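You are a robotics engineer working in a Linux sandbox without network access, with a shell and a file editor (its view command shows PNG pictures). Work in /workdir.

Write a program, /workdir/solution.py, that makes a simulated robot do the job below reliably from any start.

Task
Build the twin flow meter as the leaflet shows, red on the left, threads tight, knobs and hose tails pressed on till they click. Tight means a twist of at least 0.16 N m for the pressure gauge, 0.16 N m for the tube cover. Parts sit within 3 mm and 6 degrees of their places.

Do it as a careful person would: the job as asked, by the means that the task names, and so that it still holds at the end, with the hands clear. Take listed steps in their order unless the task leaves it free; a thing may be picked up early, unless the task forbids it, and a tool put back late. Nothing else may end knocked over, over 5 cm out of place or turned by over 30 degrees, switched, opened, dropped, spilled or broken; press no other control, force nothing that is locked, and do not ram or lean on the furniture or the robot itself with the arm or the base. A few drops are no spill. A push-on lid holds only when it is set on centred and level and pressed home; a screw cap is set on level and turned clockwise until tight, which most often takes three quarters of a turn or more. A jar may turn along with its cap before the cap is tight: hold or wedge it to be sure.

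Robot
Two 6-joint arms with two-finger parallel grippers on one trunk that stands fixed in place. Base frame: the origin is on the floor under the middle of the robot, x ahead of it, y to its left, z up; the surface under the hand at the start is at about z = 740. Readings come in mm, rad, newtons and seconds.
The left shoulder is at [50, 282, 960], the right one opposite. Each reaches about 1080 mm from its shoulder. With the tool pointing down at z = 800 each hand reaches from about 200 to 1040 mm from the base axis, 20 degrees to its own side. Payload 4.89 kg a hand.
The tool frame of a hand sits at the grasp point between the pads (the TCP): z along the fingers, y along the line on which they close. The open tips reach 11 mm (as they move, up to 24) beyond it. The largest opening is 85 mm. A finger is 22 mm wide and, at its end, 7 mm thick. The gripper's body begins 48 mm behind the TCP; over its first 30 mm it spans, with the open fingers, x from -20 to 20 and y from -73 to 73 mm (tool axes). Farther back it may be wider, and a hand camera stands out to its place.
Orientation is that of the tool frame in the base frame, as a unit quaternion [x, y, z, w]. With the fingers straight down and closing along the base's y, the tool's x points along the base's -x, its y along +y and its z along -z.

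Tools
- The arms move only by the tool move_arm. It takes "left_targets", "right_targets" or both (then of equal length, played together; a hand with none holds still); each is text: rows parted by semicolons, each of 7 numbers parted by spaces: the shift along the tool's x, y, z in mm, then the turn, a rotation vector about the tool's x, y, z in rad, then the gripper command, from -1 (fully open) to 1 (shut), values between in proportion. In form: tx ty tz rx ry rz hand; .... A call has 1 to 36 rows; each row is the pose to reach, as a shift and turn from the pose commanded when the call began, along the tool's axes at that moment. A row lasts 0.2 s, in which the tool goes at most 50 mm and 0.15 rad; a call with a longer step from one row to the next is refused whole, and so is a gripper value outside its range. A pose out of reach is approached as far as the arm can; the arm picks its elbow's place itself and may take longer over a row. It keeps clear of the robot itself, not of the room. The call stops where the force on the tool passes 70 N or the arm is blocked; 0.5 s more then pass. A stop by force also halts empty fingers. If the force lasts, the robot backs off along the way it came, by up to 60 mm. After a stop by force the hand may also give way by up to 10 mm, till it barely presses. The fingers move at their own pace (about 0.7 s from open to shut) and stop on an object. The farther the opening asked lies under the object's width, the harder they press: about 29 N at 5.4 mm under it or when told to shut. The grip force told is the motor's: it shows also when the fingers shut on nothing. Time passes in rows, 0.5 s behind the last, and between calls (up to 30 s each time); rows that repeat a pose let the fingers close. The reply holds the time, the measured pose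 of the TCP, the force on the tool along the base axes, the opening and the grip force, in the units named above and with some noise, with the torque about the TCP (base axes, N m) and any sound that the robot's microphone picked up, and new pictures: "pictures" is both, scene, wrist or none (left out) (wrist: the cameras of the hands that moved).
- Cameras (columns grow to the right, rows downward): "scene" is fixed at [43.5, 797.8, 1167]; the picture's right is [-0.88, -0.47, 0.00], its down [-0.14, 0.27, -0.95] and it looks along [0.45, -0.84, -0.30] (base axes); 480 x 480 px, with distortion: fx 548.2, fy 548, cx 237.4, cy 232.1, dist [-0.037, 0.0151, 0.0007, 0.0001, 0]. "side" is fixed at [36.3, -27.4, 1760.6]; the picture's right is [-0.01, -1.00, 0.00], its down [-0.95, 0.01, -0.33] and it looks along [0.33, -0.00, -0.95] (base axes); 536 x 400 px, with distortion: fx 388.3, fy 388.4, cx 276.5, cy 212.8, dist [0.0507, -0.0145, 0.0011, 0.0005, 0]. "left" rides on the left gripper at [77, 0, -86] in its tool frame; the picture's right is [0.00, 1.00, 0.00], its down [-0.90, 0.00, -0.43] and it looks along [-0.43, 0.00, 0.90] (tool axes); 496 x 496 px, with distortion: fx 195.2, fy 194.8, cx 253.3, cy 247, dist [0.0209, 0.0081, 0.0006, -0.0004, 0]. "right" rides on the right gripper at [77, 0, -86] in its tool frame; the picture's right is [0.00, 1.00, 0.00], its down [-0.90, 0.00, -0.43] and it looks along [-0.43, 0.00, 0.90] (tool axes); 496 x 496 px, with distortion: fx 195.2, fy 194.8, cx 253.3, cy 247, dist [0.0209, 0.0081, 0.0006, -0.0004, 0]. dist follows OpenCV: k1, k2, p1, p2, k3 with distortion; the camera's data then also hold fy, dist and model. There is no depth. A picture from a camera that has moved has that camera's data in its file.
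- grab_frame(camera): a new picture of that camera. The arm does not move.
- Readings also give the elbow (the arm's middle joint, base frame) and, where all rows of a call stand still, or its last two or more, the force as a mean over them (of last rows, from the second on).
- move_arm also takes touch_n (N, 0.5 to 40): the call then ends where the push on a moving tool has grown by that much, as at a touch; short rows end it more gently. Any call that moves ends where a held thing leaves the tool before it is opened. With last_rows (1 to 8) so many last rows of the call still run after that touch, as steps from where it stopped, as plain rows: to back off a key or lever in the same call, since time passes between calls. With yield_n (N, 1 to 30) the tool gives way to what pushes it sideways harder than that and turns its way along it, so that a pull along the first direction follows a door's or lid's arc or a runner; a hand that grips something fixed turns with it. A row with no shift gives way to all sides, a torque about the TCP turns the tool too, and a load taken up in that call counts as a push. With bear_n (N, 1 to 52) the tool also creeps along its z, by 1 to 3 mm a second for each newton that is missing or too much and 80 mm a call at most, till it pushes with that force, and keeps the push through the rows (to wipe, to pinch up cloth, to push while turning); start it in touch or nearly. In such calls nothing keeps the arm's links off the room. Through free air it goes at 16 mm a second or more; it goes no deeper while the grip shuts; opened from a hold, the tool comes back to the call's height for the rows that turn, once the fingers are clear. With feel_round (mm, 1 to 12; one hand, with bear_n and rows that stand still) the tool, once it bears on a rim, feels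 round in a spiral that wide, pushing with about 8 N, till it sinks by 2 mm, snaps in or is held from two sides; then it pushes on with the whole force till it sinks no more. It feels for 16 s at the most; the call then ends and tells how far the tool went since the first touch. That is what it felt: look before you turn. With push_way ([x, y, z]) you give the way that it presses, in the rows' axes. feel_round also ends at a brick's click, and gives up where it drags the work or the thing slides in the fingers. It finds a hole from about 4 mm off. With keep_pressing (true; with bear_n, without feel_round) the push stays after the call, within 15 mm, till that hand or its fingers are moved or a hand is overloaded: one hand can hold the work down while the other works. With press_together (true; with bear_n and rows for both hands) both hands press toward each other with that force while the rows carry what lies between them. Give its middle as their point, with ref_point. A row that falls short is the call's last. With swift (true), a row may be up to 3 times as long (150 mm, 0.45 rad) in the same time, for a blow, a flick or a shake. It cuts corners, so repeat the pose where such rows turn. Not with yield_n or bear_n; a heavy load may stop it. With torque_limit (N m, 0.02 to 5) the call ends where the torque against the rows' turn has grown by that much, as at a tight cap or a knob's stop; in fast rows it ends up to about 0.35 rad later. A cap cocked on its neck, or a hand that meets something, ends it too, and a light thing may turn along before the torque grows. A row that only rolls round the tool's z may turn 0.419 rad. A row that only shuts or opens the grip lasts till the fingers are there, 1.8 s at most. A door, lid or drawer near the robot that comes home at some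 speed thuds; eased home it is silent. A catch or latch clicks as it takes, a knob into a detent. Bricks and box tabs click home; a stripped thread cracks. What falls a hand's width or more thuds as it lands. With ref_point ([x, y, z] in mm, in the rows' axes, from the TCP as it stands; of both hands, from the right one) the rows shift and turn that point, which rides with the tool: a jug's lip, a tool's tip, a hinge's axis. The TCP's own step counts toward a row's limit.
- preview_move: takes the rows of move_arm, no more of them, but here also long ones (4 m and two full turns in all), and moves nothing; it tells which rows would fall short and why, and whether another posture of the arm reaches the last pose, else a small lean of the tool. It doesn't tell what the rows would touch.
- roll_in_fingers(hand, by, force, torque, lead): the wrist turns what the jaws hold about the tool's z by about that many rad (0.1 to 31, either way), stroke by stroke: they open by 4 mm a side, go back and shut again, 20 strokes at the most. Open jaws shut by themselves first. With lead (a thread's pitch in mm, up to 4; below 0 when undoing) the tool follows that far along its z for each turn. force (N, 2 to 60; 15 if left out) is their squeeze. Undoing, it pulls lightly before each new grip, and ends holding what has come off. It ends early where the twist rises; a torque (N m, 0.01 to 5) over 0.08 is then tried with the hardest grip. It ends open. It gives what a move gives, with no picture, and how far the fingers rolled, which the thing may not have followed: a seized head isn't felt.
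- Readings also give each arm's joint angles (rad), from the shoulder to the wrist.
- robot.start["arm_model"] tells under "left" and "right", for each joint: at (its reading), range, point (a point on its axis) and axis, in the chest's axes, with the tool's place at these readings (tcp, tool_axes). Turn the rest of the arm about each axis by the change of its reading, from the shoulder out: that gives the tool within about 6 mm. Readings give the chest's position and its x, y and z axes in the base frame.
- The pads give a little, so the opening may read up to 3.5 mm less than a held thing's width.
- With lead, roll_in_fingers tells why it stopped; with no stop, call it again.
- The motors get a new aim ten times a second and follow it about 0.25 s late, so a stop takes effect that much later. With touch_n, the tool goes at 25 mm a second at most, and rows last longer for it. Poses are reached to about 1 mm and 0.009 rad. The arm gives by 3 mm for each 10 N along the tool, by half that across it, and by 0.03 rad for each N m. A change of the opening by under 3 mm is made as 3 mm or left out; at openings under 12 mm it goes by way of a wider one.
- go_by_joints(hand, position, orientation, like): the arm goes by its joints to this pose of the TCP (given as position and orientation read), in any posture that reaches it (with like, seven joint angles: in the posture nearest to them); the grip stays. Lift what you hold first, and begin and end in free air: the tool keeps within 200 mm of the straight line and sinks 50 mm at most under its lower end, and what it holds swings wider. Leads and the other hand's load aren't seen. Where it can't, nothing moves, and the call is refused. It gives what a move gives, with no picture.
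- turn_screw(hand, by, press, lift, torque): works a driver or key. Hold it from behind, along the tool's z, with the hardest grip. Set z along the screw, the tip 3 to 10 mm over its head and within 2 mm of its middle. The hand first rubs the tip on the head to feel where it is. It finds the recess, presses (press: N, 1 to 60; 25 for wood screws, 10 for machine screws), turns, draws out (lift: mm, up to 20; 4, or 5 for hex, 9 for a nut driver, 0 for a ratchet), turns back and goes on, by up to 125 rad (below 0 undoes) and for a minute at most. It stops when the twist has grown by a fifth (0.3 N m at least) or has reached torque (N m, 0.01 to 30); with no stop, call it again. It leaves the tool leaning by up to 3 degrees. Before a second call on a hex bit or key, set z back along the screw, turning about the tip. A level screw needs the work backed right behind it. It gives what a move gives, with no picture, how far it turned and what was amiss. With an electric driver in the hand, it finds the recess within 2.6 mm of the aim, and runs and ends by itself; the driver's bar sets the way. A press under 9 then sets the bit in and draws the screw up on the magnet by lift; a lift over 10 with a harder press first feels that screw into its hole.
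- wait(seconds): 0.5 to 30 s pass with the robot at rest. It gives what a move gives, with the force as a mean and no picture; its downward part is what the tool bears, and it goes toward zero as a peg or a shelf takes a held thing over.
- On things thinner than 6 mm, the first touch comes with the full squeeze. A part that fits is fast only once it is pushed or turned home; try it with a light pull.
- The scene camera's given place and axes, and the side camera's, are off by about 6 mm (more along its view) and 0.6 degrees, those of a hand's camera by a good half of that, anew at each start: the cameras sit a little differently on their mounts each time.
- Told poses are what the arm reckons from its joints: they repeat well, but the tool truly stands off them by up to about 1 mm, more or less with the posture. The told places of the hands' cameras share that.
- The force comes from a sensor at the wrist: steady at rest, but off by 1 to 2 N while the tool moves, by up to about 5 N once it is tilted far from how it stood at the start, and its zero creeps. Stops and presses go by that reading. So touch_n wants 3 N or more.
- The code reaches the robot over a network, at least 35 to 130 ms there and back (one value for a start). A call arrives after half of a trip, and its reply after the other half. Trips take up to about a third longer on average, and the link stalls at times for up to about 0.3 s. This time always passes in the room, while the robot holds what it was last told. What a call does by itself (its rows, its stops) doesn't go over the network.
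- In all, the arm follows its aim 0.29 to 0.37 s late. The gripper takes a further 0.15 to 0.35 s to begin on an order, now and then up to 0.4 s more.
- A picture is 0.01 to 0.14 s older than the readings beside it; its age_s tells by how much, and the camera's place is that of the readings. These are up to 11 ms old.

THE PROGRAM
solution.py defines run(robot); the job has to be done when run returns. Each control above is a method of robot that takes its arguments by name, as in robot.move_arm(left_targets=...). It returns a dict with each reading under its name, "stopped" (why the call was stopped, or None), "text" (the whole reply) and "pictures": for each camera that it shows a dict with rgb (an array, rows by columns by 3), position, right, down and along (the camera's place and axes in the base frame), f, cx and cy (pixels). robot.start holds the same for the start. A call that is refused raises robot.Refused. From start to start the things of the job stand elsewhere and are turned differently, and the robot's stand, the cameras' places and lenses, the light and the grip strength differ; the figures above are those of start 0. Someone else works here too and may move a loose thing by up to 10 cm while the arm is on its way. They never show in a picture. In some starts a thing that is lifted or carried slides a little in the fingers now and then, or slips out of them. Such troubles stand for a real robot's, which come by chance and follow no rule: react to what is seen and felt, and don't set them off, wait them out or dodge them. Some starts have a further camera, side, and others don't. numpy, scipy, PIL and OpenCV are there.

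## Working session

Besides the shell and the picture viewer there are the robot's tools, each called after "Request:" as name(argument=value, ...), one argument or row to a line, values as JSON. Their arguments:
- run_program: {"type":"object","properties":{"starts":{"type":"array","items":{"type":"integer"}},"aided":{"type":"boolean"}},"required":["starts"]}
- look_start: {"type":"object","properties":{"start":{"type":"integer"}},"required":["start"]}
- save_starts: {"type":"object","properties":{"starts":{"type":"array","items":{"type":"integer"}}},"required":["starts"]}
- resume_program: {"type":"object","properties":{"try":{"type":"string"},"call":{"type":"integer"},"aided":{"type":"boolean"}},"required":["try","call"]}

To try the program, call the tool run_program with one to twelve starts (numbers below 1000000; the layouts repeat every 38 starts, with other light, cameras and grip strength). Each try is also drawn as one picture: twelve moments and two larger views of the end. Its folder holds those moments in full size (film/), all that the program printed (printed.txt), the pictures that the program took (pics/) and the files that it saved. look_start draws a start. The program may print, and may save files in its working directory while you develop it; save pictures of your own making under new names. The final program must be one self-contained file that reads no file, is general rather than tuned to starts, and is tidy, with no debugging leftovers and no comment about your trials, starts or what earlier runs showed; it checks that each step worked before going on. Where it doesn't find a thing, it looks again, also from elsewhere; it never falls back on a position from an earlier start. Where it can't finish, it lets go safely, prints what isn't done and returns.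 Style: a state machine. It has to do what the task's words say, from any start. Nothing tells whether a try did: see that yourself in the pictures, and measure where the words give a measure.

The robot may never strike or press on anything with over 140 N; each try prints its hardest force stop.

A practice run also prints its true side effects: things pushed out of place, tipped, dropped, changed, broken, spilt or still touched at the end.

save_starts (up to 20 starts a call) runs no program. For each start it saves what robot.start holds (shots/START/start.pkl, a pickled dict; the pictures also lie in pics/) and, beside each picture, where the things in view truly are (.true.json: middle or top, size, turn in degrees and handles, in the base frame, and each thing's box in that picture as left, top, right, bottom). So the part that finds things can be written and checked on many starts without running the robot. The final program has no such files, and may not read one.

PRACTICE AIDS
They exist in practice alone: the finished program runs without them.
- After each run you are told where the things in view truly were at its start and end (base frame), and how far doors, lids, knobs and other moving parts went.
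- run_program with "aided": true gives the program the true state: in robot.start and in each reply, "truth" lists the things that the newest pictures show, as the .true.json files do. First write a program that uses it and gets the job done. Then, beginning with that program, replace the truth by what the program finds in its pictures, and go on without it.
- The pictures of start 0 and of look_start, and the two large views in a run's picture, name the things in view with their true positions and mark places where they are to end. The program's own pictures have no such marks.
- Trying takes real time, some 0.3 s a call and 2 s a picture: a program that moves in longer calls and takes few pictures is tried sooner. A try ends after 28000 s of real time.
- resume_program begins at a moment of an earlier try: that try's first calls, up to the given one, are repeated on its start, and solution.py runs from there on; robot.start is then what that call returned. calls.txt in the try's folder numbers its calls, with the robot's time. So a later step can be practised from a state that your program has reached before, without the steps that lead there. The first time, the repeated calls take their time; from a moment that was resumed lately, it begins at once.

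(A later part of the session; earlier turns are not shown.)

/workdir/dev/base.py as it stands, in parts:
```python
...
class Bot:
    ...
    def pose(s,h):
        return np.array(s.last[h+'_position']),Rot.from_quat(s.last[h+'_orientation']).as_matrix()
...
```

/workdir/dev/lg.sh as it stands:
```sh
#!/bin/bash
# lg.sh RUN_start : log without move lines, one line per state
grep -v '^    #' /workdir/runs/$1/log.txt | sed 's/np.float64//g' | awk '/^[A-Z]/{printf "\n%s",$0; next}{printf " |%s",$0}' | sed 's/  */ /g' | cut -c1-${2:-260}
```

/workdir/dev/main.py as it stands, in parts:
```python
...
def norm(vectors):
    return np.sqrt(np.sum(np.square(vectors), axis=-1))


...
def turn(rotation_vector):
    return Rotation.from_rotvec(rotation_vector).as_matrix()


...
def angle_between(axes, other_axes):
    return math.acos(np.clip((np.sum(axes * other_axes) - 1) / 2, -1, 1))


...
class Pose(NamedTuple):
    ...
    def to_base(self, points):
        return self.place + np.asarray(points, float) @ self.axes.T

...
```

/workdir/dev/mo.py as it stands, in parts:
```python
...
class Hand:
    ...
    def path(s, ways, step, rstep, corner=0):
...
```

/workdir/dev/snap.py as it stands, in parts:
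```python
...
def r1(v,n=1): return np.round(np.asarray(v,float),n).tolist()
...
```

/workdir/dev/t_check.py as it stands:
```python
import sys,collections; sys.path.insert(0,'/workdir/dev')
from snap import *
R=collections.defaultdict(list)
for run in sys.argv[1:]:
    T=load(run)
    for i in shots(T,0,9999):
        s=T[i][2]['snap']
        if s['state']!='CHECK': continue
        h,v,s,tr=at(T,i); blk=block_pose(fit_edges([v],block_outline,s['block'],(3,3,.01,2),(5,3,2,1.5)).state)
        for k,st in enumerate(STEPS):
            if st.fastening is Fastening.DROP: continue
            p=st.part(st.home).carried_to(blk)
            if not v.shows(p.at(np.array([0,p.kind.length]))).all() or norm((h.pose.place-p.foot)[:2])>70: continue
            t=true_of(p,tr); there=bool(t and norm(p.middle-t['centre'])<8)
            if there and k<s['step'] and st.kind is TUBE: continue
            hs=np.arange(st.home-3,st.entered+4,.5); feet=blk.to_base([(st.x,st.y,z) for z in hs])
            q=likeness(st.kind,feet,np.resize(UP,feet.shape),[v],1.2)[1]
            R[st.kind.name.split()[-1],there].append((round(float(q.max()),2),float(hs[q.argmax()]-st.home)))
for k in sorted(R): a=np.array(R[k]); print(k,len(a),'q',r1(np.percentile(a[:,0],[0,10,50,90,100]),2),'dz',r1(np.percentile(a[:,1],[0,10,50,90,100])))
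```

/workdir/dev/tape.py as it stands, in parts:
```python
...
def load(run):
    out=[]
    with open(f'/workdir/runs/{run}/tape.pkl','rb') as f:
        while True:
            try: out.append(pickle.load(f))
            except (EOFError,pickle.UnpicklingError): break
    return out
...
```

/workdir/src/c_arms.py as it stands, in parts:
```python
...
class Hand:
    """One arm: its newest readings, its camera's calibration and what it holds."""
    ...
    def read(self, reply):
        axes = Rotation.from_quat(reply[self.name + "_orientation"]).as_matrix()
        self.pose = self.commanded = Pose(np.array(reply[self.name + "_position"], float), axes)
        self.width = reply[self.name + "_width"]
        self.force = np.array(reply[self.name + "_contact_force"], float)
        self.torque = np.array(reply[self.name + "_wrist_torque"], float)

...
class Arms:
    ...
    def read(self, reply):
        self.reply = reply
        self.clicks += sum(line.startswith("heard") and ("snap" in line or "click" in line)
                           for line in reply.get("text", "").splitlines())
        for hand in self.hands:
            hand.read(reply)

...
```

```bash
cd /workdir && grep -h -B7 "REFUSED" runs/014_start{94,96,97,99}/log.txt | cut -c1-150 | grep -v "^--" | head -60; grep -h -A40 "^SCREW" runs/014_start{94,96,97,99,108}/log.txt | awk '/^SCREW/{s=1;printf "\n%s %s: ",$2,$3} /^RELEASE|^RECOVER/{s=0} s&&/block \[/{printf "%s%s%s ",$2,$3,$5}'
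```

```text
    #371 482.1 r7 [395.9, 64.7, 889.0] w45.2 F[-1.0, 0.0, -0.0] Tz0.00 
    #372 484.4 r1 [395.5, 65.5, 889.3] w36.4 F[-1.0, 3.0, 1.0] Tz0.00 
    #373 488.7 r15 [395.3, 65.7, 888.0] w36.4 F[-3.0, 5.0, 0.0] Tz0.04 {'torque_limit': 0.1}
    #374 490.5 r1 [395.2, 65.7, 888.0] w46.2 F[-0.0, -1.0, 0.0] Tz0.01 
  block [371.2, -1.1, -0.7] q0.73
    #376 494.7 r16 [396.1, 63.2, 887.0] w46.2 F[-1.0, 0.0, -0.0] Tz0.00 
    #377 496.9 r1 [395.1, 65.4, 887.4] w36.4 F[-3.0, 5.0, 2.0] Tz-0.04 
    REFUSED move_arm row 1 steps farther than a row can; nothing moved
    #227 292.9 r16 [390.2, 47.9, 851.8] w59.1 F[-0.0, 0.0, -0.0] Tz-0.02 
    #228 295.0 r1 [389.6, 49.6, 852.4] w50.2 F[-2.0, 4.0, 3.0] Tz-0.06 
    #229 299.0 r15 [389.8, 49.3, 851.2] w50.2 F[-1.0, 7.0, 2.0] Tz0.03 {'torque_limit': 0.1}
    #230 300.8 r1 [389.8, 49.3, 851.2] w60.7 F[-0.0, -0.0, 0.0] Tz0.00 
  block [370.7, 47.9, -0.8] q0.69
    #232 305.1 r16 [391.1, 46.1, 850.4] w60.7 F[1.0, 0.0, -0.0] Tz-0.02 
    #233 307.2 r1 [389.5, 48.9, 851.7] w49.5 F[-4.0, 10.0, 1.0] Tz-0.05 
    REFUSED move_arm row 1 steps farther than a row can; nothing moved
    #382 499.7 r16 [394.3, 112.9, 887.1] w46.5 F[1.0, 0.0, 0.0] Tz0.00 
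    #383 501.9 r1 [393.3, 114.6, 887.5] w36.3 F[-3.0, 4.0, 2.0] Tz-0.04 
    #384 506.1 r15 [393.8, 114.2, 886.4] w36.3 F[-1.0, 5.0, 0.0] Tz0.01 {'torque_limit': 0.1}
    #385 507.8 r1 [393.7, 114.3, 886.4] w46.5 F[1.0, 0.0, 0.0] Tz-0.02 
  block [370.2, 48.4, -0.9] q0.70
    #387 512.1 r16 [395.5, 113.1, 885.2] w46.5 F[0.0, 0.0, -1.0] Tz-0.01 
    #388 513.7 r1 [394.5, 115.1, 885.4] w36.3 F[-1.0, 7.0, -0.0] Tz-0.02 
    REFUSED move_arm row 1 steps farther than a row can; nothing moved
    #452 617.1 r16 [392.7, -19.4, 886.6] w46.5 F[0.0, -0.0, -1.0] Tz0.00 
    #453 618.7 r1 [392.2, -17.4, 886.9] w36.3 F[-2.0, 4.0, 1.0] Tz-0.02 
    #454 622.9 r15 [392.6, -17.9, 885.8] w36.3 F[-2.0, 4.0, 3.0] Tz0.03 {'torque_limit': 0.1}
    #455 624.7 r1 [392.6, -17.8, 885.8] w46.5 F[1.0, 0.0, 1.0] Tz-0.01 
  block [370.0, 47.7, -0.1] q0.53
    #457 629.0 r16 [394.9, -19.2, 885.0] w46.5 F[0.0, 1.0, 0.0] Tz-0.02 
    #458 631.3 r1 [394.0, -16.8, 885.9] w36.3 F[0.0, 8.0, 0.0] Tz0.00 
    REFUSED move_arm row 1 steps farther than a row can; nothing moved
    #217 275.4 l16 [390.3, -98.5, 851.3] w59.5 F[0.0, -0.0, 0.0] Tz0.00 
    #218 277.5 l1 [389.6, -99.1, 851.6] w49.3 F[-2.0, -2.0, 0.0] Tz-0.02 
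    #219 282.4 l15 [389.2, -99.1, 850.4] w49.3 F[-4.0, -5.0, -0.0] Tz0.02 {'torque_limit': 0.1}
    #220 284.0 l1 [389.2, -99.2, 850.4] w59.2 F[-0.0, -0.0, -0.0] Tz0.01 
  block [370.2, -98.8, -0.4] q0.65
    #222 288.1 l16 [391.7, -98.2, 850.7] w59.2 F[-0.0, -1.0, -0.0] Tz0.00 
    #223 290.3 l1 [389.9, -99.4, 851.1] w49.9 F[-4.0, -5.0, 2.0] Tz0.04 
    REFUSED move_arm row 1 steps farther than a row can; nothing moved
    #396 474.0 l6 [341.4, -68.3, 896.3] w36.3 F[0.0, 0.0, 0.0] Tz0.02 {'touch_n': 8.0} stopped in row 4 (left hand): touch
    #397 491.7 l2 [338.6, -65.6, 889.0] w36.3 F[2.0, 15.0, 10.0] Tz-0.03 {'bear_n': 8, 'feel_round': 4} the left tool went since the first touch: [-4.
SCREW right tube cover #397 t492 pic91 left
    #398 493.4 l1 [338.6, -65.4, 889.0] w46.2 F[0.0, 1.0, 0.0] Tz-0.01 
  block [314.3, 1.0, -1.2] q0.75
    #400 496.3 l11 [335.6, -69.7, 885.9] w46.2 F[1.0, 0.0, 1.0] Tz0.01 
    #401 498.2 l1 [338.9, -68.0, 887.2] w36.3 F[10.0, 7.0, 4.0] Tz-0.11 
    REFUSED move_arm row 1 steps farther than a row can; nothing moved

gauge #225: [370.9,-0.8,q0.79 [370.8,-0.9,q0.68 [371.2,-1.1,q0.65 [371.9,-1.3,q0.67 
left tube: [371.3,-0.8,q0.85 [371.2,-1.1,q0.73 
left tube: [372.0,-1.1,q0.73 [371.7,-1.2,q0.71 
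right tube: [371.7,-0.3,q0.83 [371.7,-1.0,q0.56 [371.0,-1.4,q0.61 [371.3,-1.2,q0.58 
gauge #219: [369.6,49.1,q0.82 [370.3,48.4,q0.68 [370.7,47.9,q0.69 
gauge #241: [369.5,48.1,q0.63 
left tube: [370.1,48.5,q0.89 [369.9,48.3,q0.70 [370.2,48.4,q0.70 
left tube: [370.0,48.1,q0.75 
right tube: [369.9,49.1,q0.85 [370.0,47.5,q0.49 [370.0,47.7,q0.53 
right tube: 
right tube: 
gauge #204: [369.8,-99.7,q0.74 [369.9,-98.8,q0.65 [370.2,-98.4,q0.59 [370.2,-98.8,q0.65 
gauge #231: 
left tube: [369.5,-99.6,q0.85 [369.9,-99.6,q0.74 [369.9,-99.8,q0.74 [369.9,-99.8,q0.75 
right tube: [369.6,-99.3,q0.77 [370.2,-99.1,q0.78 [370.0,-99.2,q0.76 [370.3,-99.1,q0.76 
gauge #194: [318.0,-0.6,q0.72 [317.6,-1.7,q0.72 [318.0,-2.5,q0.66 [317.9,-2.4,q0.65 
left tube: [318.2,-1.7,q0.87 [317.6,-2.6,q0.74 [317.2,-2.5,q0.71 [316.7,-2.5,q0.77 
right tube: [314.3,1.0,q0.75 
right tube: [314.3,1.5,q0.85 [314.2,1.4,q0.82 [314.6,1.6,q0.82 
gauge #249: [419.7,49.6,q0.82 [421.1,50.0,q0.61 [421.1,50.0,q0.56 [421.1,50.1,q0.65 
left tube: [420.0,50.8,q0.87 [420.0,50.1,q0.72 [419.9,50.4,q0.75 [419.9,50.3,q0.74 
right tube: [420.1,49.9,q0.87 [421.3,49.9,q0.82 [421.1,49.8,q0.81 [421.1,49.8,q0.84 
```

```bash
cd /workdir && export OMP_NUM_THREADS=1; bash dev/lg.sh 014_start89 200 | sed -n 17,24p; bash dev/lg.sh 014_start92 200 | sed -n 17,31p;  sed -n '/^PICK left hose tail/,/^RECOVER/p' runs/014_start92/log.txt | cut -c1-200 | head -20; awk '/^PICK right hose tail/{f=1} f{print; n++} n>16{exit}' runs/014_start95/log.txt | cut -c1-200; python3 dev/t_check.py 014_start{94,96,97,98,99,108} 013_start{43,46,47,75}
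```

```text
PRESS right green knob #88 t103 pic31 left
RELEASE right green knob #89 t106 pic31 left
CHECK right green knob #91 t108 pic31 left | block [420.0, -0.7, -0.0] q0.92 | seated 8.0 err[-0.0, -0.7, -0.5] lean 0/0
CHOOSE left hose tail #93 t110 pic32 left | chose left PASS_ON c25 tilt1 w17+10 [26.0, 193.0, -27.0]
INSPECT left hose tail #94 t110 pic32 left | TROUBLE the hose tail is not where it was
RECOVER left hose tail #102 t115 pic35 left
FIND_BLOCK left hose tail #104 t118 pic35 left
SURVEY left hose tail #110 t122 pic39 left
PRESS right green knob #89 t104 pic31 right
RELEASE right green knob #90 t106 pic31 right
CHECK right green knob #92 t109 pic31 right | block [318.6, 0.2, -0.2] q0.85 | seated 9.5 err[-1.5, 0.3, -0.2] lean 0/0
CHOOSE left hose tail #94 t111 pic32 right | chose left PASS_ON c25 tilt0 w17+10 [-39.0, 159.0, -27.0]
INSPECT left hose tail #96 t114 pic32 left | seen q0.62 err[0.3, 0.2, 0.5] lean 90/90 PASS_ON c23 tilt0 w17+10
PICK left hose tail #105 t119 pic35 left
HAND_OVER left hose tail #109 t126 pic35 left | TROUBLE the part slipped out of the fingers
RECOVER left hose tail #110 t127 pic35 left
FIND_BLOCK left hose tail #112 t130 pic35 left
SURVEY left hose tail #121 t136 pic41 left
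MAP left hose tail #154 t155 pic63 left | block [318.8, 1.0, 785.8, -0.0] found [('gauge', [125.0, 0.0, -11.0], 0, 0.72), ('tube cover', [-8.0, -159.0, -16.0], 90, 0.68), ('tube cover', [120.0, 175.0,
CHOOSE left hose tail #154 t155 pic63 left | chose right PASS_ON c27 tilt0 w17+10 [105.0, -73.0, -27.0]
INSPECT left hose tail #156 t173 pic63 right | TROUBLE the hose tail is not where it was
RECOVER left hose tail #164 t178 pic66 right
FIND_BLOCK left hose tail #166 t182 pic66 right
PICK left hose tail #105 t119 pic35 left
    #106 120.7 l1 [283.1, 167.5, 813.1] w26.8 F[0.0, -0.0, 0.0] Tz0.01 
    #107 123.0 l8 [283.2, 167.5, 778.9] w26.8 F[0.0, -0.0, 0.0] Tz0.01 {'touch_n': 4.0}
    #108 124.2 l1 [283.3, 167.5, 779.1] w19.3 F[0.0, -1.0, 1.0] Tz0.01 
    #109 125.5 l3 [282.9, 166.5, 808.5] w19.3 F[1.0, -0.0, -1.0] Tz0.01 
HAND_OVER left hose tail #109 t126 pic35 left
    #110 127.1 l7 [304.9, 137.5, 909.7] w0.0 F[-1.0, 0.0, -1.0] Tz0.02  heard: thud stopped in row 5 (left hand): the held thing left the tool
  TROUBLE the part slipped out of the fingers
RECOVER left hose tail #110 t127 pic35 left
PICK right hose tail #135 t161 pic40 right
    #136 162.3 r1 [502.0, -200.3, 817.8] w17.6 F[0.0, 0.0, 0.0] Tz-0.02 
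    #137 164.6 r8 [498.6, -210.8, 779.4] w17.6 F[-0.0, 0.0, -0.0] Tz0.01 {'touch_n': 4.0}
    #138 166.1 r1 [498.5, -210.7, 779.5] w7.2 F[-0.0, 0.0, 0.0] Tz0.01 
    #139 167.4 r3 [498.5, -210.9, 809.7] w7.2 F[0.0, 0.0, -1.0] Tz-0.04 
SET_DOWN right hose tail #139 t167 pic40 right
    #141 170.7 r11 [446.3, 114.6, 794.7] w7.2 F[0.0, 0.0, 1.0] Tz0.02 
    #142 172.9 r7 [446.3, 114.5, 778.4] w7.2 F[1.0, 0.0, 0.0] Tz0.01 {'touch_n': 4.0} stopped in row 7 (right hand): touch
    #143 174.5 r1 [446.2, 114.5, 778.6] w18.9 F[1.0, 1.0, 0.0] Tz0.01 
    #144 175.8 r3 [446.2, 114.9, 813.9] w18.9 F[0.0, 0.0, 0.0] Tz0.00 
CHOOSE right hose tail #144 t176 pic40 right
    #145 179.2 r12 [599.7, -600.8, 999.3] w18.9 F[-0.0, 1.0, -0.0] Tz-0.01 
  chose left PASS_ON c32 tilt0 w17+10 [-10.0, 165.0, -27.0]
INSPECT right hose tail #146 t179 pic40 left
    #148 181.3 l6 [485.6, 184.4, 900.1] w27.2 F[0.0, 0.0, 0.0] Tz0.01 
    #151 183.7 l3 [485.6, 45.9, 900.6] w27.2 F[-0.0, 0.0, 0.0] Tz0.02 
    #153 186.4 l5 [469.5, 113.4, 813.3] w27.2 F[0.0, 0.0, 0.0] Tz0.02 
('cover', False) 63 q [0.0, 0.0, 0.0, 0.06, 0.1] dz [-3.0, -3.0, -3.0, 7.5, 7.5]
('cover', True) 24 q [0.36, 0.39, 0.46, 0.51, 0.57] dz [-3.0, -3.0, -1.0, 2.0, 3.0]
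('gauge', False) 23 q [0.01, 0.03, 0.05, 0.12, 0.79] dz [-3.0, -0.4, 5.0, 7.4, 7.5]
('gauge', True) 56 q [0.52, 0.6, 0.67, 0.79, 0.86] dz [-3.0, -2.5, 1.5, 2.0, 2.5]
('knob', False) 3 q [0.05, 0.21, 0.86, 0.87, 0.87] dz [1.5, 1.5, 1.5, 3.1, 3.5]
('knob', True) 109 q [0.02, 0.41, 0.72, 0.86, 0.87] dz [-3.0, -0.5, 1.5, 2.5, 8.5]
('tail', False) 23 q [0.0, 0.0, 0.0, 0.0, 0.0] dz [-3.0, -3.0, -3.0, -3.0, -3.0]
('tail', True) 66 q [0.01, 0.3, 0.57, 0.74, 0.77] dz [-3.0, -2.0, 1.0, 3.0, 8.5]
('tube', False) 55 q [0.0, 0.03, 0.11, 0.23, 0.36] dz [-3.0, -3.0, 1.5, 3.5, 3.5]
('tube', True) 20 q [0.32, 0.33, 0.46, 0.6, 0.63] dz [-3.0, -3.0, -1.0, 0.0, 0.5]
```

```bash
cd /workdir && export OMP_NUM_THREADS=1; cat > dev/t_track.py <<'E'
import sys; sys.path.insert(0,'/workdir/dev')
from snap import *
import collections
R=collections.defaultdict(list); said=set()
for run in sys.argv[1:]:
    T=load(run); C={}; Mz={}
    def meas(r,n): h=Hand(n,1); h.read(r); return h
    for n in ('left','right'): C[n]=Mz[n]=meas(T[0][2],n).pose
    since={n:'start' for n in C}
    for i,(name,kw,r) in enumerate(T):
        if name!='move_arm' or 'refused' in r: continue
        for n in C:
            h=meas(r,n)
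            if n+'_targets' in kw:
                row=np.array(kw[n+'_targets'].split(';')[-1].split(),float)
                goal=Pose(Mz[n].to_base(row[:3]),Mz[n].axes@turn(row[3:6]))
                if r['stopped'] or 'bear_n' in kw or 'out of reach' in r['text']:
                    C[n]=h.pose; since[n]='feel' if 'bear_n' in kw else 'torque' if 'torque_limit' in kw else 'touch%d'%kw.get('touch_n',0)
                    for l in r['text'].splitlines():
                        if l.startswith('stopped') and l[30:] not in said and len(said)<6: said.add(l[30:]); print(l)
                else:
                    C[n]=Pose(C[n].to_base(row[:3]),C[n].axes@turn(row[3:6]))
                    if norm(h.force)<3.5:
                        e=[norm((h.pose.place-C[n].place)[:2]),abs(h.pose.place-C[n].place)[2],1000*angle_between(h.pose.axes,C[n].axes),norm((h.pose.place-goal.place)[:2]),abs(h.pose.place-goal.place)[2],1000*angle_between(h.pose.axes,goal.axes)]
                        R[since[n]].append(e); R['swift' if kw.get('swift') else 'slow'].append(e)
            Mz[n]=h.pose
for k,a in R.items(): a=np.array(a); print(k,len(a),'tracked med',r1(np.median(a[:,:3],0),2),'p95',r1(np.percentile(a[:,:3],95,axis=0),2),'| present med',r1(np.median(a[:,3:],0),2),'p95',r1(np.percentile(a[:,3:],95,axis=0),2))
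E
python3 dev/t_track.py 013_start{43,46,47,75} 014_start{108,107,98}
```

```text
stopped in row 8 (left hand): the force on the tool changed by as much as was asked; the commanded pose now lies on the row's line, as far along as the tool got
stopped in row 8 (right hand): the force on the tool changed by as much as was asked; the commanded pose now lies on the row's line, as far along as the tool got
stopped in row 2 (left hand): it sank and bears again, or is held from two sides; the commanded pose is now the measured one
stopped in row 2 (right hand): it sank and bears again, or is held from two sides; the commanded pose is now the measured one
stopped in row 10 (right hand): the force on the tool changed by as much as was asked; the commanded pose now lies on the row's line, as far along as the tool got
stopped in row 6 (left hand): the torque grew by the amount asked; the commanded pose is now the measured one
start 175 tracked med [0.48, 0.26, 4.47] p95 [1.23, 1.53, 6.67] | present med [0.6, 0.3, 5.66] p95 [1.43, 1.1, 9.23]
swift 1093 tracked med [0.99, 0.39, 6.0] p95 [3.52, 2.11, 17.24] | present med [0.59, 0.32, 5.06] p95 [1.67, 1.38, 9.17]
slow 948 tracked med [0.9, 0.32, 6.57] p95 [3.19, 2.12, 36.81] | present med [0.35, 0.19, 2.83] p95 [1.12, 0.7, 9.91]
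touch4 879 tracked med [0.81, 0.37, 6.57] p95 [2.39, 1.94, 11.87] | present med [0.48, 0.28, 4.47] p95 [1.36, 1.08, 9.32]
touch26 577 tracked med [1.39, 0.53, 5.35] p95 [3.19, 2.27, 11.9] | present med [0.51, 0.28, 4.47] p95 [1.53, 1.1, 8.96]
torque 223 tracked med [1.78, 0.2, 26.83] p95 [10.0, 1.24, 58.18] | present med [0.41, 0.14, 4.7] p95 [1.33, 0.96, 16.87]
feel 187 tracked med [0.65, 0.32, 5.02] p95 [2.76, 4.3, 9.92] | present med [0.5, 0.2, 4.06] p95 [1.33, 0.89, 8.66]
```

```bash
cd /workdir && wc -l src/*.py && cat src/a_geometry.py src/b_kit.py
```

```text
Context 6: uint8 views, no slipped_load, blockers (obstacles), withdraw, peer() close look for lying filter. dev/surveys.py survey(run), dev/t_seat.py. Neighbours' things are the same in all layouts; clutter map finds them.
  113 src/a_geometry.py
  181 src/b_kit.py
  248 src/c_arms.py
  237 src/d_views.py
  174 src/e_parts.py
  207 src/f_bench.py
  203 src/g_grasps.py
  584 src/h_job.py
 1947 total
"""Builds the twin flow meter with two arms and their hand cameras.

The job is a state machine (class Job, at the end of the file). It finds the
block, calibrates both hand cameras on it, surveys the bench, and then takes
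the leaflet's steps in order: locate a part, pick it, pass it to the other hand
if it lies on its side, seat it, press or screw it home, and check it.

Lengths are in mm, angles in rad unless a name says degrees, forces in N.
"""
import copy
import heapq
import itertools
import math
from dataclasses import dataclass
from enum import Enum, auto
from functools import cache, partial
from typing import NamedTuple

import cv2
import numpy as np
from scipy import ndimage
from scipy.spatial.transform import Rotation

AHEAD, LEFT, UP = np.eye(3)


class Trouble(Exception):
    """A step did not go as planned; the job recovers and tries again."""


class Lost(Trouble):
    """Something is not where it was thought to be; the job surveys the bench anew."""


# --------------------------------------------------------------------------
# Geometry
# --------------------------------------------------------------------------

def norm(vectors):
    return np.sqrt(np.sum(np.square(vectors), axis=-1))


def unit(vectors):
    return vectors / np.maximum(norm(vectors), 1e-9)[..., None]


def turn(rotation_vector):
    return Rotation.from_rotvec(rotation_vector).as_matrix()


def frame(z, x):
    """Axes with the given z, and with x as near to the given x as can be."""
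    z = unit(z)
    x = unit(x - z * (x @ z))
    return np.column_stack([x, np.cross(z, x), z])


def upright_frame(z):
    """Axes with the given z and a level y."""
    return frame(z, UP if abs(z[2]) < 0.999 else AHEAD)


def heading(degrees):
    return np.array([math.cos(math.radians(degrees)), math.sin(math.radians(degrees)), 0.0])


def downward(degrees=180):
    """The tool pointing down, with its camera toward that heading."""
    return frame(-UP, heading(degrees))


def degrees_between(a, b):
    return math.degrees(math.acos(np.clip(a @ b, -1, 1)))


def angle_between(axes, other_axes):
    return math.acos(np.clip((np.sum(axes * other_axes) - 1) / 2, -1, 1))


def lattice(xs, ys, zs):
    """All points with these coordinates, indexed by x, y and z."""
    return np.stack(np.meshgrid(xs, ys, zs, indexing="ij"), -1).astype(float)


def box_distance(points, low, high):
    outside = np.maximum(np.subtract(low, points), np.subtract(points, high))
    return norm(np.maximum(outside, 0)) + np.minimum(outside.max(-1), 0)


def cylinder_distance(points, foot, axis, length, radius):
    along = (points - foot) @ axis
    radial = norm(points - foot - along[..., None] * axis) - radius
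    axial = np.maximum(-along, along - length)
    return np.hypot(np.maximum(radial, 0), np.maximum(axial, 0)) + np.minimum(np.maximum(radial, axial), 0)


class Pose(NamedTuple):
    place: np.ndarray
    axes: np.ndarray

    def to_base(self, points):
        return self.place + np.asarray(points, float) @ self.axes.T

    def to_local(self, points):
        return (points - self.place) @ self.axes

    def shifted(self, offset):
        return Pose(self.place + offset, self.axes)

    def backed(self, distance):
        return self.shifted(-distance * self.axes[:, 2])


# --------------------------------------------------------------------------
# The kit: shapes of the parts and of the block
# --------------------------------------------------------------------------

class Piece(NamedTuple):
    """A round section of a part, from low to high along its axis, with the roundings of its two rims."""
    low: float
    high: float
    radius: float
    colour: str
    roundings: tuple = (0.5, 0.5)


@dataclass(eq=False)
class Kind:
    """A sort of part. Heights run along its axis from the end that goes down."""
    name: str
    pieces: list
    marker_index: int        # of the piece by whose colour it is spotted
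    least_quality: float     # how like the pictures it must be to count as found
    end_grip: float          # height of the finger tips when it is held from its top
    side_grips: tuple        # heights of the pads' middle when it is held from the side to be passed on
    most_lean: float         # degrees by which it may lean and still be taken from its top
    sunk: float = 0          # height up to which its holder hides it
    symmetric: bool = False  # whether either end may go down

    def __post_init__(self):
        self.length = max(piece.high for piece in self.pieces)
        self.widest = max(self.pieces, key=lambda piece: piece.radius)
        self.radius = self.widest.radius
        self.marker = self.pieces[self.marker_index]
        self.marker_height = (self.marker.low + self.marker.high) / 2
        rows = [row for piece in self.pieces for row in self.outline_rows(piece)]
        self.template = np.array([numbers for numbers, _ in rows], np.float32).T
        colours = np.array([colour for _, colour in rows])
        self.colours = tuple((name, colours == name) for name in np.unique(colours))

    def outline_rows(self, piece):
        """Rows of height, radius, rounding, end, spread and flare; see silhouette()."""
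        span = piece.high - piece.low
        heights = np.linspace(piece.low + 3, piece.high - 3, min(round(span / 4), 9))
        rows = [(height, piece.radius, 0, 0, 0, side) for height in heights for side in (-1, 1)]
        for end, height, rounding in zip((-1, 1), piece[:2], piece.roundings):
            if any(other.low < height + end * 0.1 < other.high and other.radius > piece.radius - 1.5
                   and other.colour != "clear" and span > 1 for other in self.pieces):
                continue
            rim = (height - end * rounding, piece.radius, rounding, end)
            rows += [(*rim, math.tan(angle), 0) for angle in np.linspace(-1, 1, 3 + int(piece.radius / 3))]
            rows += [(*rim, 2 * side, side) for side in (-1, 1)]
        return [(row, piece.colour) for row in rows]

    def radii(self, heights):
        return np.max([np.where((piece.low <= heights) & (heights <= piece.high), piece.radius, 0)
                       for piece in self.pieces], axis=0)


def knob(colour):
    return Kind(colour + " knob", [Piece(0, 18, 13.3, colour, (1.5, 1.5))], 0, 0.45, 5, (-4.5,), 40)


def flow_float(colour):
    return Kind(colour + " float", [Piece(0, 18, 5.1, colour, (2.5, 2.5))], 0, 0.3, 9, (-3.5,), 15, symmetric=True)


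RED_KNOB, GREEN_KNOB = knob("red"), knob("green")
RED_FLOAT, GREEN_FLOAT = flow_float("red"), flow_float("green")
FILTER = Kind("filter", [Piece(0, 18, 5.3, "bronze", (2.5, 0.3))], 0, 0.4, 9, (-3.5,), 15)
TAIL = Kind("hose tail", [Piece(0, 14.5, 4.9, "brass", (1.5, 0)), Piece(14.5, 24.5, 8.7, "brass"),
                          Piece(24.5, 46, 3.8, "brass")], 1, 0.4, 28, (14, 10, 18, 21), 20, 14)
GAUGE = Kind("gauge", [Piece(0, 10, 5.7, "brass"), Piece(10, 20, 8.7, "brass"), Piece(20, 41.7, 25, "dark"),
                       Piece(41.7, 42, 23.5, "white", (0, 0))], 3, 0.35, 23, (), 50)
TUBE = Kind("flow tube", [Piece(0, 22, 9, "white"), Piece(22, 85, 9, "clear")], 0, 0.4, 62, (30, 15, 45), 15, 16)
COVER = Kind("tube cover", [Piece(0, 15, 19.5, "dark", (1, 1)), Piece(15, 103, 18, "clear", (0, 9))],
             0, 0.2, 75, (45, 30, 58), 15)


@dataclass(eq=False)
class Part:
    """A part at its foot and axis: in the base frame, or in the tool frame while it is held."""
    kind: Kind
    foot: np.ndarray
    axis: np.ndarray
    quality: float = 1.0
    seen_in: tuple = ()      # the views that show it where it is

    def at(self, height):
        return self.foot + np.multiply.outer(height, self.axis)

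    @property
    def middle(self):
        return self.at(self.kind.length / 2)

    @property
    def lean(self):
        return degrees_between(self.axis, UP)

    def flipped(self):
        return Part(self.kind, self.at(self.kind.length), -self.axis, self.quality)

    def turn_round(self):
        self.foot, self.axis = self.at(self.kind.length), -self.axis

    def held_in(self, pose):
        return Part(self.kind, pose.to_local(self.foot), self.axis @ pose.axes, self.quality)

    def carried_to(self, pose):
        return Part(self.kind, pose.to_base(self.foot), pose.axes @ self.axis, self.quality)

    def distance(self, points):
        return np.min([cylinder_distance(points, self.at(piece.low), self.axis, piece.high - piece.low, piece.radius)
                       for piece in self.kind.pieces], axis=0)

    def points(self):
        """Points on its surface."""
        heights = np.linspace(0, self.kind.length, 2 + round(self.kind.length / 6))
        ring = np.array([heading(degrees) for degrees in range(0, 360, 45)]) @ upright_frame(self.axis).T
        return (self.at(heights)[:, None] + self.kind.radii(heights)[:, None, None] * ring).reshape(-1, 3)

    def extent(self):
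        """Heights of its lowest and highest point."""
        rims = [self.at(height)[2] + side * piece.radius * norm(self.axis[:2])
                for piece in self.kind.pieces for height in piece[:2] for side in (-1, 1)]
        return min(rims), max(rims)


# The block's frame has its origin in the middle of its top, x toward the inlet and y to the left.
BLOCK_HEIGHT, MAT_HEIGHT = 36.0, 10.0
FLAT_SPOT = (-29.0, 0.0)
BLOCK_BOXES = [((-47.5, -105, -36), (47.5, 105, 0)), ((47.5, -9, -28), (68, 9, -8))]
FITTINGS = [(20, 0, 30, 11)] + [(x, side * y, height, radius) for side in (1, -1) for x, y, height, radius in
                                ((24, 66, 12, 14), (-28, 88, 16.5, 9.5), (-28, 45, 8, 10), (-28, 45, 21, 3.5))]


class Fastening(Enum):
    PRESS = auto()
    SCREW = auto()
    STAND = auto()
    DROP = auto()


class Step(NamedTuple):
    """Where a part goes on the block. The heights are those of its foot above the block's top."""
    kind: Kind
    x: float
    y: float
    approach: float      # where it is brought to, clear of everything
    rim: float           # where it rests if it misses its way in
    entered: float       # where a light push brings it, or where it is let go to drop in
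    home: float
    fastening: Fastening

    def __str__(self):
        return {1: "left ", 0: "", -1: "right "}[np.sign(self.y)] + self.kind.name

    def part(self, height):
        return Part(self.kind, np.array([self.x, self.y, height], float), UP)


STEPS = [
    Step(RED_KNOB, -28, 45, 31, 21, 13, 8, Fastening.PRESS),
    Step(GREEN_KNOB, -28, -45, 31, 21, 13, 8, Fastening.PRESS),
    Step(TAIL, -28, 88, 27, 16.5, 7, 2, Fastening.PRESS),
    Step(TAIL, -28, -88, 27, 16.5, 7, 2, Fastening.PRESS),
    Step(FILTER, 20, 0, 40, 30, 22.5, 0, Fastening.DROP),
    Step(GAUGE, 20, 0, 40, 30, 24, 20, Fastening.SCREW),
    Step(TUBE, 24, 66, 22, 12, 0, 0, Fastening.STAND),
    Step(TUBE, 24, -66, 22, 12, 0, 0, Fastening.STAND),
    Step(RED_FLOAT, 24, 66, 95, 85, 77.5, 22, Fastening.DROP),
    Step(GREEN_FLOAT, 24, -66, 95, 85, 77.5, 22, Fastening.DROP),
    Step(COVER, 24, 66, 97, 12, 4.5, 0.5, Fastening.SCREW),
    Step(COVER, 24, -66, 97, 12, 4.5, 0.5, Fastening.SCREW),
]


def block_distance(block, points):
    local = block.to_local(points)
    boxes = [box_distance(local, low, high) for low, high in BLOCK_BOXES]
    posts = [cylinder_distance(local, np.array([x, y, 0]), UP, height, radius) for x, y, height, radius in FITTINGS]
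    return np.min(boxes + posts, axis=0)
```

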